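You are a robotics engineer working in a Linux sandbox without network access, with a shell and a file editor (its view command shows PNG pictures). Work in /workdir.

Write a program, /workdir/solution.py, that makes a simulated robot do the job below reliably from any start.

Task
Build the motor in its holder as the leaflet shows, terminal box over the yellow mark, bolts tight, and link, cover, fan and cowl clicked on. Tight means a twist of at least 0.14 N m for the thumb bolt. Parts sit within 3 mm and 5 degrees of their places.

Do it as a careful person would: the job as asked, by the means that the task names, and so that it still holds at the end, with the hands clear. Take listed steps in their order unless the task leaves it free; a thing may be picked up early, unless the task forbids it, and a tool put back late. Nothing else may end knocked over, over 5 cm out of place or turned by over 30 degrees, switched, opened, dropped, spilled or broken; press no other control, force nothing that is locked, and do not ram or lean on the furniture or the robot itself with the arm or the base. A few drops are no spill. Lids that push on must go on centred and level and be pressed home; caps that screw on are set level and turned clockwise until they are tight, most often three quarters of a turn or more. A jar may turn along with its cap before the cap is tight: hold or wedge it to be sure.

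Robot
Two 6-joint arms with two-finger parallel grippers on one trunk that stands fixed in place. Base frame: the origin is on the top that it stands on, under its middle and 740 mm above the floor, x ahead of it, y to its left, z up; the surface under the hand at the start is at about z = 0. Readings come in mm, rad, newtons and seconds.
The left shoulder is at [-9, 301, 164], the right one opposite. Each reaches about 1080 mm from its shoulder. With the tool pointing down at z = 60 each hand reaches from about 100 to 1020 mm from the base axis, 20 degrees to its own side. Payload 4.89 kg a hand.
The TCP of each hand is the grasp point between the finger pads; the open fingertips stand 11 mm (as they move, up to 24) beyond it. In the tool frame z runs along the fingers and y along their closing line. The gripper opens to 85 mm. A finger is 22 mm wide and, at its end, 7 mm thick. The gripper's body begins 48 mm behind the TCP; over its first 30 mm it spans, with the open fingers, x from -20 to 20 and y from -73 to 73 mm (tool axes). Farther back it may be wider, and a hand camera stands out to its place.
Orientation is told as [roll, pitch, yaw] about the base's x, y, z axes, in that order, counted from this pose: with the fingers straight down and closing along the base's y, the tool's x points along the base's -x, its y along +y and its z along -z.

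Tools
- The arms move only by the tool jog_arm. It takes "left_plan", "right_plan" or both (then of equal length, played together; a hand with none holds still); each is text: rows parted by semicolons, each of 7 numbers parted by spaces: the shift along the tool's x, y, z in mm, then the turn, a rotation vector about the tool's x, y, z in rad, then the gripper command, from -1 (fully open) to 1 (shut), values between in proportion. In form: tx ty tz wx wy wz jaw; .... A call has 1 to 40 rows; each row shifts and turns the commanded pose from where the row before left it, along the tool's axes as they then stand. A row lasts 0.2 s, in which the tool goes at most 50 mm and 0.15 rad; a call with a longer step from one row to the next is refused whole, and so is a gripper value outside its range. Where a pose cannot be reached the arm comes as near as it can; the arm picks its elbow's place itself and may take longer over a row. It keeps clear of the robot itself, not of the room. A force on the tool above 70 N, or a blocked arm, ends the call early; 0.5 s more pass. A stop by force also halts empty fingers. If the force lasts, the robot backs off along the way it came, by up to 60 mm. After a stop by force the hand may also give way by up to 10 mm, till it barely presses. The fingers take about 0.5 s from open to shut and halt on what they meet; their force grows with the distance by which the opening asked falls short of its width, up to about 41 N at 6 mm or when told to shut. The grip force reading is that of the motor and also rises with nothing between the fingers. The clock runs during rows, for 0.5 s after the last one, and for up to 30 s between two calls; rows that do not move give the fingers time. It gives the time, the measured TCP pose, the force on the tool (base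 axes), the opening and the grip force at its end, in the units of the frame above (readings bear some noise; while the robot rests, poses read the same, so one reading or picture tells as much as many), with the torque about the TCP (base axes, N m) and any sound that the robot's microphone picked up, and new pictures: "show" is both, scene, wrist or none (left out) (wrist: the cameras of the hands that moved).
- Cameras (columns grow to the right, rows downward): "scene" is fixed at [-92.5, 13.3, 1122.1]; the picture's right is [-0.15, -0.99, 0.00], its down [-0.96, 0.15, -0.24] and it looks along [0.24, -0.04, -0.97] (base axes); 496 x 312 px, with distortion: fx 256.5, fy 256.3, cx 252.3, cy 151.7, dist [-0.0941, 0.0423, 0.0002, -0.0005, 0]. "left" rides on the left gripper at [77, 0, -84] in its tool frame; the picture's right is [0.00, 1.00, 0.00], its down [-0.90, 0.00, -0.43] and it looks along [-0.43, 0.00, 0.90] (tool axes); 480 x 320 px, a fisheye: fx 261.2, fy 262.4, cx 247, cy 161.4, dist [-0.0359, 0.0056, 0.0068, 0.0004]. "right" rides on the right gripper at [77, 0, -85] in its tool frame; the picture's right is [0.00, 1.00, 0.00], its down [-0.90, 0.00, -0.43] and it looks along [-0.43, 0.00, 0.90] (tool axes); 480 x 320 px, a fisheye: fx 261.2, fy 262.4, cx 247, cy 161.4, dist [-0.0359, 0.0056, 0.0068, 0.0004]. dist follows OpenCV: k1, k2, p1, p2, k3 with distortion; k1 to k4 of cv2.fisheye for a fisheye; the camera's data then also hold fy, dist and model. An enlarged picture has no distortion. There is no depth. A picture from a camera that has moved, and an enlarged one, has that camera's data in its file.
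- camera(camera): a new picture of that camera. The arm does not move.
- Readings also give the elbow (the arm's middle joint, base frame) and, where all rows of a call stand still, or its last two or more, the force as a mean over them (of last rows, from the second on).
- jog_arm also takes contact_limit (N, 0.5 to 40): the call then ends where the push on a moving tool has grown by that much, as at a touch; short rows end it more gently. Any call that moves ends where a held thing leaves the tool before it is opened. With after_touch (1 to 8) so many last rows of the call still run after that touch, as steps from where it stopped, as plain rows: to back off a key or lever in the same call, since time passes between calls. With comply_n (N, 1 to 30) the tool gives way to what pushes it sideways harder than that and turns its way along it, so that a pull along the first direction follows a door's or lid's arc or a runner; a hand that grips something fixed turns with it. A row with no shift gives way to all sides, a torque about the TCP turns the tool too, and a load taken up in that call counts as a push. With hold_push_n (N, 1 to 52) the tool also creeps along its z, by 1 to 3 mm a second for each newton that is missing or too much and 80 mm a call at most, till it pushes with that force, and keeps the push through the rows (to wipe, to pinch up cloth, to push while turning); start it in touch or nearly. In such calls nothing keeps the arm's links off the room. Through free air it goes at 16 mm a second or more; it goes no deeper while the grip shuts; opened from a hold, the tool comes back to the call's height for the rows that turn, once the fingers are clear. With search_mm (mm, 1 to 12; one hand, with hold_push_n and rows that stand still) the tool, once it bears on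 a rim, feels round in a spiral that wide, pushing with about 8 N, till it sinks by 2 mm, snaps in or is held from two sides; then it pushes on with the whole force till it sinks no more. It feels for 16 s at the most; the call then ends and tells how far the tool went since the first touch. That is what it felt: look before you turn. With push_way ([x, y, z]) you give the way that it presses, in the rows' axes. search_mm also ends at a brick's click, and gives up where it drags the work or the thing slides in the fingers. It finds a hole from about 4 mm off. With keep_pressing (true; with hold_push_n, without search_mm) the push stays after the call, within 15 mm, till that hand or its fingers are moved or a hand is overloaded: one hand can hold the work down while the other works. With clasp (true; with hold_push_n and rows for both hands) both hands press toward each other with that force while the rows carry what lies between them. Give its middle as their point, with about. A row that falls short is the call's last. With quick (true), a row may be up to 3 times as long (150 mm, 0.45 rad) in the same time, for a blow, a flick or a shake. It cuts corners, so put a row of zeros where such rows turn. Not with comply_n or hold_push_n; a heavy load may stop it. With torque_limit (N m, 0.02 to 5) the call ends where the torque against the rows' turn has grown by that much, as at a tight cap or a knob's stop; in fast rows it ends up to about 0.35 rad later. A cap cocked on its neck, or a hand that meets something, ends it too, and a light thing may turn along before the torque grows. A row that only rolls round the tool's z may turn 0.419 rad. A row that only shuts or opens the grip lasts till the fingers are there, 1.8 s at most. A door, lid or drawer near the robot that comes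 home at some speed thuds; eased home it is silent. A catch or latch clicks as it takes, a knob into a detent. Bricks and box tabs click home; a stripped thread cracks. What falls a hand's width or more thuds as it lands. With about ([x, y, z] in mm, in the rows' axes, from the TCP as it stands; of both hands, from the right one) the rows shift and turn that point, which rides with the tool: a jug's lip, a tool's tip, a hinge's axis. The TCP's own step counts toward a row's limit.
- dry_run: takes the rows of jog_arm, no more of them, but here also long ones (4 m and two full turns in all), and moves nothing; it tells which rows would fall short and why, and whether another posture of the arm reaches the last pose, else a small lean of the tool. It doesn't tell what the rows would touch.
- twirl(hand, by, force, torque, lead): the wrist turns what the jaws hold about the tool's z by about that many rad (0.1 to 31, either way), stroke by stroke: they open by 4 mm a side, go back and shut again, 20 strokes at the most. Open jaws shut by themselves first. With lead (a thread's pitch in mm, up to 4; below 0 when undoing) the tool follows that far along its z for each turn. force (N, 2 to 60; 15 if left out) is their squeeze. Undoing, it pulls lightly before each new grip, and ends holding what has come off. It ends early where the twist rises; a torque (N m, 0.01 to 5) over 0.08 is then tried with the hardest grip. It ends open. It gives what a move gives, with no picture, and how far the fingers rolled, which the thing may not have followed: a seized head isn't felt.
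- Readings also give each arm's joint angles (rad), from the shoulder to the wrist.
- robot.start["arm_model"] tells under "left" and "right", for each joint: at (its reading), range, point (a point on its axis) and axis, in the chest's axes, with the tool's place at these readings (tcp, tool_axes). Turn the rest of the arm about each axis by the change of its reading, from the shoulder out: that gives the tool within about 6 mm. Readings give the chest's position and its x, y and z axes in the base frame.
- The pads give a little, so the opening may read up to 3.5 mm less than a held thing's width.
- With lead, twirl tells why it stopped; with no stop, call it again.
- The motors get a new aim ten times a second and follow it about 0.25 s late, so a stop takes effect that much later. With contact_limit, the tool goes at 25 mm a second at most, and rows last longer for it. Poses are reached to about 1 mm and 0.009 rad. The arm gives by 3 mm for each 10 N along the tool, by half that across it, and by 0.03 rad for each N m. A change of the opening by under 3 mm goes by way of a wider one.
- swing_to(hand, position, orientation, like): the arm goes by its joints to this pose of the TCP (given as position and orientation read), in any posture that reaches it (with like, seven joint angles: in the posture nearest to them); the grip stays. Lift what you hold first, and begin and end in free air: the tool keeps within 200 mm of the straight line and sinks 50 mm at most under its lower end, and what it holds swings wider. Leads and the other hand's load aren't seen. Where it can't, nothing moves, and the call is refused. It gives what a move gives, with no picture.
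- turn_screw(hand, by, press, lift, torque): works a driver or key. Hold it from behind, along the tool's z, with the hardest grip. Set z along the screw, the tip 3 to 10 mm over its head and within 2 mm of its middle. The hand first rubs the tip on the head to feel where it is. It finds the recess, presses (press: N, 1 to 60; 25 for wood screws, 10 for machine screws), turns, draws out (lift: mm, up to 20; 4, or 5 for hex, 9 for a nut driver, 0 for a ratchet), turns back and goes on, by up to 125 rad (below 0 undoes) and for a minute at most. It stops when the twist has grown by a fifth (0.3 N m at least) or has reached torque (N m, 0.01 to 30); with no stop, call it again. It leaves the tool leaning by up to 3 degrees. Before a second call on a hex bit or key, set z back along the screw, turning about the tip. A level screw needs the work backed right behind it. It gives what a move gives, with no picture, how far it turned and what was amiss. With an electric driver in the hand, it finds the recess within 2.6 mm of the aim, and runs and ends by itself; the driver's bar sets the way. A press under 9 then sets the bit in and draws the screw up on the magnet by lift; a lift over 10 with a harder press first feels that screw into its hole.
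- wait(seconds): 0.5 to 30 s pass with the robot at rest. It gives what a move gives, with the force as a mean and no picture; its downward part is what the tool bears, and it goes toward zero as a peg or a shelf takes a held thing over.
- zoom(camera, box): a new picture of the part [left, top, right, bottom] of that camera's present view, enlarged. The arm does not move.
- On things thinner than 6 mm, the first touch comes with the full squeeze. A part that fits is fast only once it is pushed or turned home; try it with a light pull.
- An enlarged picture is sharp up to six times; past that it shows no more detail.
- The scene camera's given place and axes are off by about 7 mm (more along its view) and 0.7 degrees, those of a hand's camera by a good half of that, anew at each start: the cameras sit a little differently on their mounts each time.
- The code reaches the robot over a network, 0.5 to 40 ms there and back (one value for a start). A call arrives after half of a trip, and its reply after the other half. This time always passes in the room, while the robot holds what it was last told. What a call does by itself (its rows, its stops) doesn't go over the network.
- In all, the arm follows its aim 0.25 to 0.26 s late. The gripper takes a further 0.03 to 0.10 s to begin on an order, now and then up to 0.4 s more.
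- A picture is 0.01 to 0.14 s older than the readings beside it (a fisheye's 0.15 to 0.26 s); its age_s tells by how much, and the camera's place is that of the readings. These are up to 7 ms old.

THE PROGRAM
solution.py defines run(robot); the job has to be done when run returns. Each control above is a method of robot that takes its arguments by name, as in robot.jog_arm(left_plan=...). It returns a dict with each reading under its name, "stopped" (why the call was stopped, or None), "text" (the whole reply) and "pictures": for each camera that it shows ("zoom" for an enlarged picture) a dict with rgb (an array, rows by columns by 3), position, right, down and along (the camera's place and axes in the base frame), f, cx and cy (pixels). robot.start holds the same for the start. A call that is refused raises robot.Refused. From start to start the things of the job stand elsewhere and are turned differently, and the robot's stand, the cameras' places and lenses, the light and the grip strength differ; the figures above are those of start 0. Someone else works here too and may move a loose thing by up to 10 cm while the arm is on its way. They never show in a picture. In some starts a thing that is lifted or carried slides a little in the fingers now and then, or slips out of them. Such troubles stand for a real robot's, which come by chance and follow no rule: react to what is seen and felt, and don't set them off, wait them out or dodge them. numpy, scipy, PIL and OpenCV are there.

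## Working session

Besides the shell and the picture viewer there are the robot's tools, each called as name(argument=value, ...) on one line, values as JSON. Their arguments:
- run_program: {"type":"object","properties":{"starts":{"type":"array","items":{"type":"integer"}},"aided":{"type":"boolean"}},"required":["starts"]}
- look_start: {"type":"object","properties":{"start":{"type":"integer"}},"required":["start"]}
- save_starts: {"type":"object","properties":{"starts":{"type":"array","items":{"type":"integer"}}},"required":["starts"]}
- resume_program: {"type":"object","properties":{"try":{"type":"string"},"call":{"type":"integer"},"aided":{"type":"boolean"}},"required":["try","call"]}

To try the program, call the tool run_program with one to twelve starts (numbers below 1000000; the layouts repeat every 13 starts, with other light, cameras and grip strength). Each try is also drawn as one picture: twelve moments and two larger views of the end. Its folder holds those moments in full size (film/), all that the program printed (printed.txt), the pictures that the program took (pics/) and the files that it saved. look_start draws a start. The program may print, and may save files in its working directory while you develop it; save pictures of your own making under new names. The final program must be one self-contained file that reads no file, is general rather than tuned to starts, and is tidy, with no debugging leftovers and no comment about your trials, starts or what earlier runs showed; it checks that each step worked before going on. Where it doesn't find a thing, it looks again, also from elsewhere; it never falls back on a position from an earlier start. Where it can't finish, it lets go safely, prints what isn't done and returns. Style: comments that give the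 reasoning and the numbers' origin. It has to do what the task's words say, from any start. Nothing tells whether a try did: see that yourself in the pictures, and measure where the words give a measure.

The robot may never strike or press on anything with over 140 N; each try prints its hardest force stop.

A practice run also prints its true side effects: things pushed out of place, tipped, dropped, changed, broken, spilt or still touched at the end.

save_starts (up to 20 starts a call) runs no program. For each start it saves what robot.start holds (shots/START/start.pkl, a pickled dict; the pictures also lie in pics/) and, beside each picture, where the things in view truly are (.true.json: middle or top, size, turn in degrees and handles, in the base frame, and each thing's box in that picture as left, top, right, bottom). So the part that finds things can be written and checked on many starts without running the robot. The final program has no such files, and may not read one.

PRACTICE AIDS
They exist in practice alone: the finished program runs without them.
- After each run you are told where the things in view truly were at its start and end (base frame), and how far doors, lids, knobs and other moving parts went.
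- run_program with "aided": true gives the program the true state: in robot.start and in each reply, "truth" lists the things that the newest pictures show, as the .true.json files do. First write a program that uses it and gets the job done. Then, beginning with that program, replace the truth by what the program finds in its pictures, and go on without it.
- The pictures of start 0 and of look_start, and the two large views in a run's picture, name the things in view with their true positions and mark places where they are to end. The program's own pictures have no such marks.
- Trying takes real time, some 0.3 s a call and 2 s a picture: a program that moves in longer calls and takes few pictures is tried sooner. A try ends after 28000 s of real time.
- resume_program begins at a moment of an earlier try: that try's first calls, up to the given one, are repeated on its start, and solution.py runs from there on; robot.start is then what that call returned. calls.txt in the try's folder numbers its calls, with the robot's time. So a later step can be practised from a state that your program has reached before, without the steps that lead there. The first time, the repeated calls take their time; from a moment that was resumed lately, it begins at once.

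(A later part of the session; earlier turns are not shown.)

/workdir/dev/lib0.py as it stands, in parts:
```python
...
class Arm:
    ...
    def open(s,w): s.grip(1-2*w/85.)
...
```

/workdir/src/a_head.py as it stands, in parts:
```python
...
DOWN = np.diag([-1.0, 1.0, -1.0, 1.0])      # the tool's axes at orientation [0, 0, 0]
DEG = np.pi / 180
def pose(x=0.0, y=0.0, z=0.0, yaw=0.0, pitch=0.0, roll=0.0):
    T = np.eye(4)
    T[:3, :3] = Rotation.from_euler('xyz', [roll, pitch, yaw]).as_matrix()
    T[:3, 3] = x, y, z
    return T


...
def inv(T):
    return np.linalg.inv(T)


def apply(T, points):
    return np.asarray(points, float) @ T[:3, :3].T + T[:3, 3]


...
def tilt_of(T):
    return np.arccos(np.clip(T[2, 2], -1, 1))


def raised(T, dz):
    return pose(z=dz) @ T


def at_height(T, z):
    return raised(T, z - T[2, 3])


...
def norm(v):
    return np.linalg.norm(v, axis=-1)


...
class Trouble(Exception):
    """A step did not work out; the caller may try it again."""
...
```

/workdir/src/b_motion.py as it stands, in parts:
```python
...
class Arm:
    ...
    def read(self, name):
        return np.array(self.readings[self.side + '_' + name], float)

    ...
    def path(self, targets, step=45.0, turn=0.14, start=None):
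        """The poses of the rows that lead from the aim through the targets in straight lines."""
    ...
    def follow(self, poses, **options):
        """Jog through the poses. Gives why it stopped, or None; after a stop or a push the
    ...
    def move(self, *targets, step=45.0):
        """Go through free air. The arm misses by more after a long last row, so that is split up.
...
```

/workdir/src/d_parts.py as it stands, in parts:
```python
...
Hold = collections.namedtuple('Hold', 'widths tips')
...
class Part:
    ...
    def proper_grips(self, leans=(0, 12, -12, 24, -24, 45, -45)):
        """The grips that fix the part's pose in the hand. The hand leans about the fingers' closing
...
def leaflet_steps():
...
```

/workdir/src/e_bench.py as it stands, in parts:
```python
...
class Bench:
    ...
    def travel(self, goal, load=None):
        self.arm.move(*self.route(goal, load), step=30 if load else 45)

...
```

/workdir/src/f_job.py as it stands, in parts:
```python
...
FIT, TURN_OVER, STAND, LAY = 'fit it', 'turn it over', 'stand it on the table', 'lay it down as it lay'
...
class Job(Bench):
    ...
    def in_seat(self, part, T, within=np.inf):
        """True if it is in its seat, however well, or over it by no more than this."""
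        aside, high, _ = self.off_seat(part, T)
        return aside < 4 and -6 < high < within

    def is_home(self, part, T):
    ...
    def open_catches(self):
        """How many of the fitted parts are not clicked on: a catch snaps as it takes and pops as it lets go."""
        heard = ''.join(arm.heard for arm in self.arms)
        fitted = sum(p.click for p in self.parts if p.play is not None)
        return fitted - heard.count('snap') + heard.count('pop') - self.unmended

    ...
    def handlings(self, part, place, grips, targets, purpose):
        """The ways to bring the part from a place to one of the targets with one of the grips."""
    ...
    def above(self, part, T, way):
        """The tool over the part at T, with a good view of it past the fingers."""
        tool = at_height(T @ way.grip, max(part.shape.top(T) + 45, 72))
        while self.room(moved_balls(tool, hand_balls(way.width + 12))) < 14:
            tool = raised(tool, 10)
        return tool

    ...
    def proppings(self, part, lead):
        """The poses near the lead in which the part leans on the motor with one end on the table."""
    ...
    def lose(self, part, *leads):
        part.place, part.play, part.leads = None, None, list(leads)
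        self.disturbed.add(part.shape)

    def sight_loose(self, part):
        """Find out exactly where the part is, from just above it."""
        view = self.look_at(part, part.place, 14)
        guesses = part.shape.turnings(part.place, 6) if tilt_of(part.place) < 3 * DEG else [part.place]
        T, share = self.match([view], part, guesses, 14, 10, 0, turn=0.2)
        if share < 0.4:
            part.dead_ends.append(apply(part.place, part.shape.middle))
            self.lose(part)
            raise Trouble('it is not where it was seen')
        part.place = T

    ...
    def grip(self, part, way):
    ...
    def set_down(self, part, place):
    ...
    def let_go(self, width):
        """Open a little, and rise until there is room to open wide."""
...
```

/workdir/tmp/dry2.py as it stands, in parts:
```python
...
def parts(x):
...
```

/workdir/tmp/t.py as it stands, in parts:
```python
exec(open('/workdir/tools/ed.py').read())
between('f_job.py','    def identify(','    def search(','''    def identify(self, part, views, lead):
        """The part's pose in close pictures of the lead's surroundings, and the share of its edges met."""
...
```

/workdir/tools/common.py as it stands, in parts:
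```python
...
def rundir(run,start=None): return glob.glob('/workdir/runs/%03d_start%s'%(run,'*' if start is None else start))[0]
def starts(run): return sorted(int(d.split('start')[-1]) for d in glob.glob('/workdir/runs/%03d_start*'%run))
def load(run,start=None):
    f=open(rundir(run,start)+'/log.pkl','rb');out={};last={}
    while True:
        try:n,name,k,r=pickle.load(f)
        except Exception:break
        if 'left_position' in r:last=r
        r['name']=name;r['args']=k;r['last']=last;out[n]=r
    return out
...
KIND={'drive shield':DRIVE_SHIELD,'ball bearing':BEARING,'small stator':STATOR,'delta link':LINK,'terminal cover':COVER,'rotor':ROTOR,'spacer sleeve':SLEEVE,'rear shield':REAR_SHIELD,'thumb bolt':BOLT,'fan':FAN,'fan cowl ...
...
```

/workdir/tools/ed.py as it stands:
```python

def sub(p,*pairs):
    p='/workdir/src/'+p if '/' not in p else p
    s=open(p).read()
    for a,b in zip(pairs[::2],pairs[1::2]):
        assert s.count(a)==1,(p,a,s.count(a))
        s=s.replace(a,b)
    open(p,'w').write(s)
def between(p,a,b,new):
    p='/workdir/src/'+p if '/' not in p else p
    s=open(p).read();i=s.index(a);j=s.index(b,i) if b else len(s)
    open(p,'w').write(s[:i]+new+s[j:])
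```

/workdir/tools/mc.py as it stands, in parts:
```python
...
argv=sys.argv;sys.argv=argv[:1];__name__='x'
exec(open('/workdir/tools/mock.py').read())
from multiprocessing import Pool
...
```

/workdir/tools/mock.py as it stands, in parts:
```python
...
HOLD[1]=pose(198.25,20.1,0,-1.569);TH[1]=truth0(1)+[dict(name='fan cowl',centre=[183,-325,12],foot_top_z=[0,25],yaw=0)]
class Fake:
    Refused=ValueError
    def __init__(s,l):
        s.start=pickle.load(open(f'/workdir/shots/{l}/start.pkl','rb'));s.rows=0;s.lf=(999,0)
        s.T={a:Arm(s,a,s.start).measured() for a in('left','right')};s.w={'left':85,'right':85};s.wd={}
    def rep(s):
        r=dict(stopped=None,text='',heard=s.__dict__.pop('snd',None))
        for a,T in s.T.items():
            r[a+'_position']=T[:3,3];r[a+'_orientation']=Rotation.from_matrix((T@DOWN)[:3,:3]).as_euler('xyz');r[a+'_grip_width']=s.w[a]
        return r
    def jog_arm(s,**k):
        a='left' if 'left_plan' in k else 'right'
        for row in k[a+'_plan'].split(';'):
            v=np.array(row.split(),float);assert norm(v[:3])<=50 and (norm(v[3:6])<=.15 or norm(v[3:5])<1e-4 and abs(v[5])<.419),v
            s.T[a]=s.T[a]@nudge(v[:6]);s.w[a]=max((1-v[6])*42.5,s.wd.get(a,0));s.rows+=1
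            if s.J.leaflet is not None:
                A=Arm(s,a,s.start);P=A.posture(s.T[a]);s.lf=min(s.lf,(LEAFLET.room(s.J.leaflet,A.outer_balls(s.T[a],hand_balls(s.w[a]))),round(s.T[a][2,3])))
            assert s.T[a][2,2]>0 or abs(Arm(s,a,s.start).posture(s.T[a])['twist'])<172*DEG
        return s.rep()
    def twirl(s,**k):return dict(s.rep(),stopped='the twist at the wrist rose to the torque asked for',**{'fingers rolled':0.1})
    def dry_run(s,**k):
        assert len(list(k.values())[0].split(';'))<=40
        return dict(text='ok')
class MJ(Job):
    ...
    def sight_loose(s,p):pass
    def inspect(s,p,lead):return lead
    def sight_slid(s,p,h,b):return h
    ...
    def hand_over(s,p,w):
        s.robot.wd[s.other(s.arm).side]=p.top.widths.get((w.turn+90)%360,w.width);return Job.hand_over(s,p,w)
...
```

```bash
cd /workdir && for c in "33 30 161" "33 44 325" "34 35 357" "34 40 1035" "34 41 354" "34 43 581" "34 43 648" "34 45 218" "34 29 597"; do set -- $c; echo -n "$c: "; awk -v n="FIT #$3 " 'index($0,n){print last; exit} /IDENT/{last=$0}' runs/0$1_start$2/out.txt | cut -c1-110; done; python - <<'E'
exec(open('/workdir/tools/common.py').read())
T=collections.defaultdict(list);F=collections.defaultdict(list)
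for run in (34,):
  for s in starts(run):
    f=rundir(run,s)+'/ids.pkl'
    if not os.path.exists(f):continue
    L=load(run,s);P=leaflet_steps()
    for d in pickle.load(open(f,'rb')):
        if d['T'] is None:continue
        p=P[d['part']];m=apply(d['T'],p.shape.middle+[0,-12.5*(p.name=='stator'),0])
        e=min([norm(m-t['centre']) for n in d['ns'] for t in L[n].get('truth',[]) if KIND.get(t['name']) is p.shape]+[99])
        (T if e<6 else F)[p.name.split()[-1] if 'shield' not in p.name else p.name].append(round(d['share']*100))
for k in T: print(k,'true',sorted(T[k]),'false',sorted(F[k])[::-1][:8])
E
```

```text
33 30 161:   IDENT 4 #148 first bearing share 0.51 (array([218.9, 203.6,   8.9]), 1, array([ 0., -0.])) cpu 8
33 44 325:   IDENT 8 #312 cover share 0.55 (array([156. , -29.8,  60.2]), 4, array([0. , 0.1])) cpu 22
34 35 357:   IDENT 4 #344 rear shield share 0.72 (array([  80.4, -107.9,   19.6]), 12, array([-0.2, -0.2])) cpu 27
34 40 1035:   IDENT 47 #1022 second bolt share 0.50 (array([140.9,  -2.6,   7.6]), 85, array([-0.,  1.])) cpu 18
34 41 354:   IDENT 7 #341 sleeve share 0.61 (array([ 199.9, -239.8,    8. ]), 90, array([-1., -0.])) cpu 22
34 43 581:   IDENT 25 #568 rotor share 0.38 (array([ 440.4, -125.3,   39.3]), 90, array([-0., -1.])) cpu 20
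34 43 648:   IDENT 29 #635 rotor share 0.40 (array([197. , -30.3,  76.5]), 107, array([-0.,  1.])) cpu 19
34 45 218:   IDENT 0 #205 rotor share 0.46 (array([197.1,  20.5,  82. ]), 97, array([ 0., -1.])) cpu 24
34 29 597:   IDENT 9 #482 second bolt share 0.62 (array([ 309.7, -135.7,    7. ]), 84, array([0.3, 1. ])) cpu 16
drive shield true [76, 77, 78, 79, 81] false []
link true [61, 68, 70, 72, 79, 82] false []
cover true [63, 68, 72, 73, 73, 74, 79, 80, 82] false []
sleeve true [61, 64, 65, 66, 69, 71, 72, 76, 78, 88, 88, 91, 92] false [61, 53, 52, 49, 48, 42, 40, 37]
bolt true [62, 69, 70, 72, 72, 74, 75, 77, 78] false [50, 47, 46, 42, 42, 42, 41, 39]
bearing true [72, 73, 73, 73, 75, 79, 80, 81, 81, 85, 86, 90, 90, 91, 94, 94, 97] false []
fan true [92, 93, 93, 94, 95, 96, 96, 96, 96, 97, 97] false [25]
stator true [92, 92, 95] false []
rotor true [48, 53, 54, 55, 56, 58, 59] false [46, 46, 41, 40, 38, 38, 37, 36]
cowl true [77, 78, 79, 79, 80, 82, 84] false []
rear shield true [24, 62, 69, 72, 72, 79, 79, 80, 80] false [25, 22, 22, 22, 21, 20, 18, 16]
```

```bash
cd /workdir && export OMP_NUM_THREADS=1 OPENBLAS_NUM_THREADS=1; python - <<'E'
exec(open('tools/ed.py').read())
sub('f_job.py','''        return aside < 4 and -6 < high < within
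''','''        return aside < 4 and -6 < high < within and (part.stands or tilt_of(T) < 30 * DEG)
''',
'''        if share < 0.4:
            part.dead_ends''','''        if share < 0.33:
            part.dead_ends''')
E
cat tools/mkdrop.py; cat dev/flip.py | head -40; python - <<'E'
import glob,pickle
for r in 31,32,33,34: print(r,sum(d['share']>0.36 for f in glob.glob('/workdir/runs/0%d_*/ids.pkl'%r) for d in pickle.load(open(f,'rb'))))
E
(nohup python tools/ids.py 31,32,33,34 0.36 > tmp/ids_v8.txt 2>&1 &)
```

```text
# mkdrop.py start:part,part ... -> dev/drop.py
import sys,pickle
tab={}
for a in sys.argv[1:]:
    s,ps=a.split(':');st=pickle.load(open(f'/workdir/shots/{s}/start.pkl','rb'))
    tab[tuple(round(float(c),1) for c in st['pictures']['scene']['position'])]=(int(s),[int(p) for p in ps.split(',')])
print(tab)
open('/workdir/dev/drop.py','w').write('''
# ---- development only: let parts go in mid-air, to practise picking them up again ----
_TAB=%r
_travel=Bench.travel
def _tr(s,goal,load=None):
    if not hasattr(s,'_drops'):
        seed,s._drops=_TAB.get(tuple(round(float(c),1) for c in s.robot.start['pictures']['scene']['position']),(0,[]));s._rng=np.random.default_rng(seed)
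    if load and _sys._getframe(1).f_code.co_name=='hover' and s.parts.index(load[0]) in s._drops:
        s._drops.remove(s.parts.index(load[0]));arm=s.arm
        poses=arm.path(s.route(goal,load),30);k=int(s._rng.integers(1,len(poses)-1))
        print('  TESTDROP',load[0].name,'row',k,'of',len(poses),poses[k][:3,3])
        w=arm.width();rows=list(arm.plan(poses[:k+2]).values())[0].split(';')
        rows[k:]=[r.rsplit(' ',1)[0]+' %%.3f'%%(1-(w+14)/42.5) for r in rows[k:]]
        arm.call('jog_arm',**{arm.side+'_plan':';'.join(rows)});arm.aim=arm.measured();arm.set_opening(0)
        raise Trouble('let go for practice')
    return _travel(s,goal,load)
Bench.travel=_tr
'''%tab)

# dev experiment: turn parts upside down by the hand-over, look at them
_build=Job.build
def build(self):
    self.survey()
    if yaw_of(self.holder)<0: return _build(self)
    which=[3,4]
    for k in which:
        part=self.parts[k]
        up,under=part.grips,part.under
        narrow=min(under.widths.values())<23
        part.grips=Grips(under.widths if k in(0,2,8) else {t:w for t,w in up.widths.items() if k!=4 or w==24},under.tips+1 if narrow else up.tips)
        ways=sorted(self.handlings(part,part.place,[part.place],(0,)),key=lambda w:w[0]);way=ways[0][1]
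        self.take(way.arm);way.arm.opening=way.width+12
        self.travel(self.above(part,part.place,way));self.sight_loose(part)
        held,_=self.pick(part,way)
        F=pose(z=part.shape.height,pitch=np.pi)      # pretend the underside is the top
        part.grips=Grips(under.widths,part.shape.height-under.tips);part.under=Grips(None,part.grips.tips-1)
        try:
            w=self.hand_over(part,way._replace(turn=(-way.turn)%360),held@F)
            self.set_down(part,w.target,inv(w.grip));part.place=w.target@inv(F);self.let_go(w.width)
            vs=self.look_round(apply(part.place,part.shape.middle),part.shape.radius+12)
            _pickle.dump(dict(ns=[v.n for v in vs],T=part.place,mount=self.arm.mount),open('under%d.pkl'%k,'wb'))
            print('flipped',part.name,apply(part.place,part.shape.middle))
        except Trouble as e: print('TROUBLE',part.name,e);self.let_go(way.width)
        part.grips,part.under=up,under
Job.build=build
def START(job):
    y=job.parts[0].place[:2,3]
    return int(np.argmin([norm(y-p) for p in XY]))
XY=[[78.0, 100.0], [258.0, -54.0], [66.0, 153.0], [7.0, 135.0]]
31 53
32 11
33 26
34 124
```

```bash
cd /workdir && for f in runs/0{25,27,28,32,33,34}_start*/out.txt; do grep -H -B1 -E "^[a-z ]+: (it is not in the fingers|the held thing)" $f | grep -v '^--' | sed -E 's/runs.0//; s/_start/:/; s/.out.txt.//; s/ F \[.*//; s/jog_a //; s/ +/ /g' | cut -c1-70 | paste - - | sed -E 's/\[[-0-9., ]*\]\t[0-9:]*/ /' ; done | cut -c1-110
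```

```text
25:14 #114 178s r [155.6, 19.4, 154.3]  link: it is not in the fingers (0.0 mm)
25:14 #147 237s l [156.2, 21.2, 126.3]  link: it is not in the fingers (30.0 mm)
25:15 #50 96s l [197.9, -31.9, 127.1]  drive shield: it is not in the fingers (0.0 mm)
25:18 #204 288s r [196.4, -32.3, 195.5]  second bearing: it is not in the fingers (0.0 mm)
25:19 #73 130s r [243.3, 342.5, 107.8]  first bearing: it is not in the fingers (0.1 mm)
25:22 #352 570s r [230.3, -125.5, 103.9]  fan: it is not in the fingers (0.0 mm)
27:30 #47 95s l [99.0, 144.8, 94.5]  drive shield: it is not in the fingers (0.0 mm)
27:30 #114 204s l [292.1, 121.6, 119.0]  stator: it is not in the fingers (0.2 mm)
27:30 #370 605s r [200.1, 219.0, 61.9]  second bolt: it is not in the fingers (0.1 mm)
27:30 #421 715s r [198.1, 216.6, 60.7]  second bolt: it is not in the fingers (0.4 mm)
32:48 #130 195s r [9.8, 219.0, 63.5]  link: it is not in the fingers (0.2 mm)
32:56 #249 340s r [21.8, -172.1, 99.0]  rear shield: it is not in the fingers (0.0 mm)
33:30 #57 102s l [197.9, -30.0, 127.7]  drive shield: it is not in the fingers (0.3 mm)
33:30 #311 537s r [351.4, -135.7, 172.9]  rotor: it is not in the fingers (0.2 mm)
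33:38 #390 634s l [165.5, -226.7, 65.4]  fan: it is not in the fingers (0.0 mm)
33:41 #301 536s r [198.8, -31.8, 198.6]  rear shield: it is not in the fingers (0.1 mm)
34:29 #107 193s r [197.0, 1.1, 103.0]  first bearing: it is not in the fingers (32.5 mm)
34:29 #134 235s l [197.0, 1.3, 103.5]  first bearing: it is not in the fingers (32.6 mm)
34:29 #157 267s l [197.0, 1.7, 103.5]  first bearing: it is not in the fingers (32.2 mm)
34:41 #522 1038s l [152.7, -73.9, 124.2]  sleeve: it is not in the fingers (0.0 mm)
```

```bash
cd /workdir && export OMP_NUM_THREADS=1 OPENBLAS_NUM_THREADS=1; python - <<'E'
exec(open('tools/ed.py').read())
sub('/workdir/tools/mkdrop.py',"(int(s),[int(p) for p in ps.split(',')])","(int(s)+int(os.environ.get('SEED',0)),[int(p) if p.isdigit() else p for p in ps.split(',')])","import sys,pickle","import sys,pickle,os")
E
cat > dev/stage.py <<'E'

# ---- development only: stage rare troubles, to practise the recovery ----
_insert=Job.insert
def _ins(s,part,way,picture):
    arm=s.arm
    if part.name=='cover' and 'pop' in s._drops:
        s._drops.remove('pop')
        def lower(z,step=1.6):
            del arm.lower
            H=at_height(arm.aim,z+13)
            if arm.lower(z+13): return True
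            for a in 0,45,-45,90,-90,180,0:
                for r in 2,3,4,5,6:
                    arm.follow([pose(*(s.holder@pose(yaw=a*DEG))[:2,1]*-r)@H]*2)
                    if s.open_catches()>0: break
                arm.move(H)
                if s.open_catches()>0: print('  TESTPOP',a,r);return True
            return arm.lower(z)
        arm.lower=lower
    if part.name=='rear shield' and 'fake' in s._drops:
        s._drops.remove('fake');arm.heard+='pop';print('  TESTFAKE')
    return _insert(s,part,way,picture)
Job.insert=_ins
_carry=Job.carry
def _car(s,part,way):
    k=s.parts.index(part);origin=part.place
    if 'head%d'%k in s._drops and way.purpose==FIT and tilt_of(way.grip@DOWN)<.05:
        s._drops.remove('head%d'%k);keep=part.top,part.under
        s.grip(part,way);s.arm.move(raised(s.arm.aim,40),step=12)
        s.held=s.held@pose(z=77,pitch=np.pi);part.top,part.under=Hold(part.under.widths,32),Hold(None,13)
        try:
            w,spot=s.hand_over(part,way._replace(turn=(-way.turn)%360))
            s.set_down(part,spot);s.let_go(6);print('  TESTHEAD',spot[:2,3])
        finally: part.top,part.under=keep
        s.lose(part,origin);raise Trouble('let go for practice')
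    if 'prop%d'%k in s._drops:
        s._drops.remove('prop%d'%k)
        P=[raised(T,1) for T in s.proppings(part,s.holder@pose(0,60)) if 22<tilt_of(T)/DEG<34 and abs((inv(s.holder)@T)[0,3])<50 and (inv(s.holder)@T)[1,3]>0]
        P=[P[i] for i in s._rng.permutation(len(P))[:4]]
        ways=s.handlings(part,origin,part.proper_grips((0,12,-12,24,-24)),[T@pose(yaw=y*DEG) for T in P for y in range(0,360,30)],LAY)
        way=[w for w in ways if w.arm is s.arm and abs((w.target@w.grip)[2,1])<.1][0]
        s.travel(s.above(part,origin,way));_carry(s,part,way);print('  TESTPROP',apply(way.target,part.shape.middle),tilt_of(way.target)/DEG)
        s.lose(part,at_height(way.target,0),origin);raise Trouble('let go for practice')
    return _carry(s,part,way)
Job.carry=_car
E
cat > tmp/mstage.py <<'E'
src=open('/workdir/tools/mock.py').read().replace("class Fake:","exec(open('/workdir/dev/stage.py').read())\nclass Fake:").replace("J.l=l;","J.l=l;J._drops=['fake','head9','prop5','prop10'];J._rng=np.random.default_rng(l);").replace("def inspect(s,p,lead):return lead","def inspect(s,p,lead):return lead if lead[2,3]>1 else None")
exec(src)
E
timeout 500 python tmp/mstage.py 0 3 | cut -c1-900; wc -l tmp/ids_v8.txt
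```

```text
0 rows 2202 leaf 71@39 cpu 44 4/10 4/10 shiL:0/14 beaR:23/15 staR:0/0 linR*:55/0 linR:0/29 covR:0/21 rotR:0/37 rotR:0/37 sleR:20/56 beaR:33/37 shiR:0/16 covR:26/21 bolR:0/9 bolL:0/9 bolL:0/9 bolL:0/9 fanL:0/21 cowL:0/7 ['  TESTPROP [253.01 -42.63  48.89] 31.999999999999986', 'rotor: let go for practice', '  TESTFAKE', 'a catch has come open: pressing the cover on again', '  TESTHEAD [258.75 125.  ]', 'first bolt: let go for practice', '  TESTPROP [252.66 -36.46  35.16] 31.999999999999986', 'second bolt: let go for practice']
3 rows 2193 leaf 73@92 cpu 40 4/10 4/10 shiL:9/14 beaR:23/15 staR:0/0 linR:20/29 covR:0/21 rotR:0/37 rotR:0/37 sleR:20/56 beaR:33/37 shiL:0/16 covL:26/21 bolL:0/9 bolR:0/9 bolR:0/9 bolR:0/9 fanL:0/21 cowL:0/7 ['  TESTPROP [252.71  -7.09  48.89] 31.999999999999986', 'rotor: let go for practice', '  TESTFAKE', 'a catch has come open: pressing the cover on again', '  TESTHEAD [261.25 120.  ]', 'first bolt: let go for practice', '  TESTPROP [253.26 -18.95  36.33] 27.999999999999993', 'second bolt: let go for practice']
6 tmp/ids_v8.txt
```

```bash
cd /workdir && SEED=100 python tools/mkdrop.py 26:pop,prop5,head9 29:pop,fake,prop9,6 30:pop,head10,5 35:prop5,8,11 38:pop,prop10,3,12 39:5,9,4,7 40:5,10,8,1 41:6,9,0,4 42:5,6,8,2 43:3,10,11,7 44:5,9,6,12 45:4,8,10,1 >/dev/null && cat src/*.py dev/hooks.py dev/drop.py dev/stage.py dev/dbg.py > solution.py && rm -rf old/src_v8 && cp -r src old/src_v8
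```

```text
(no output)
```

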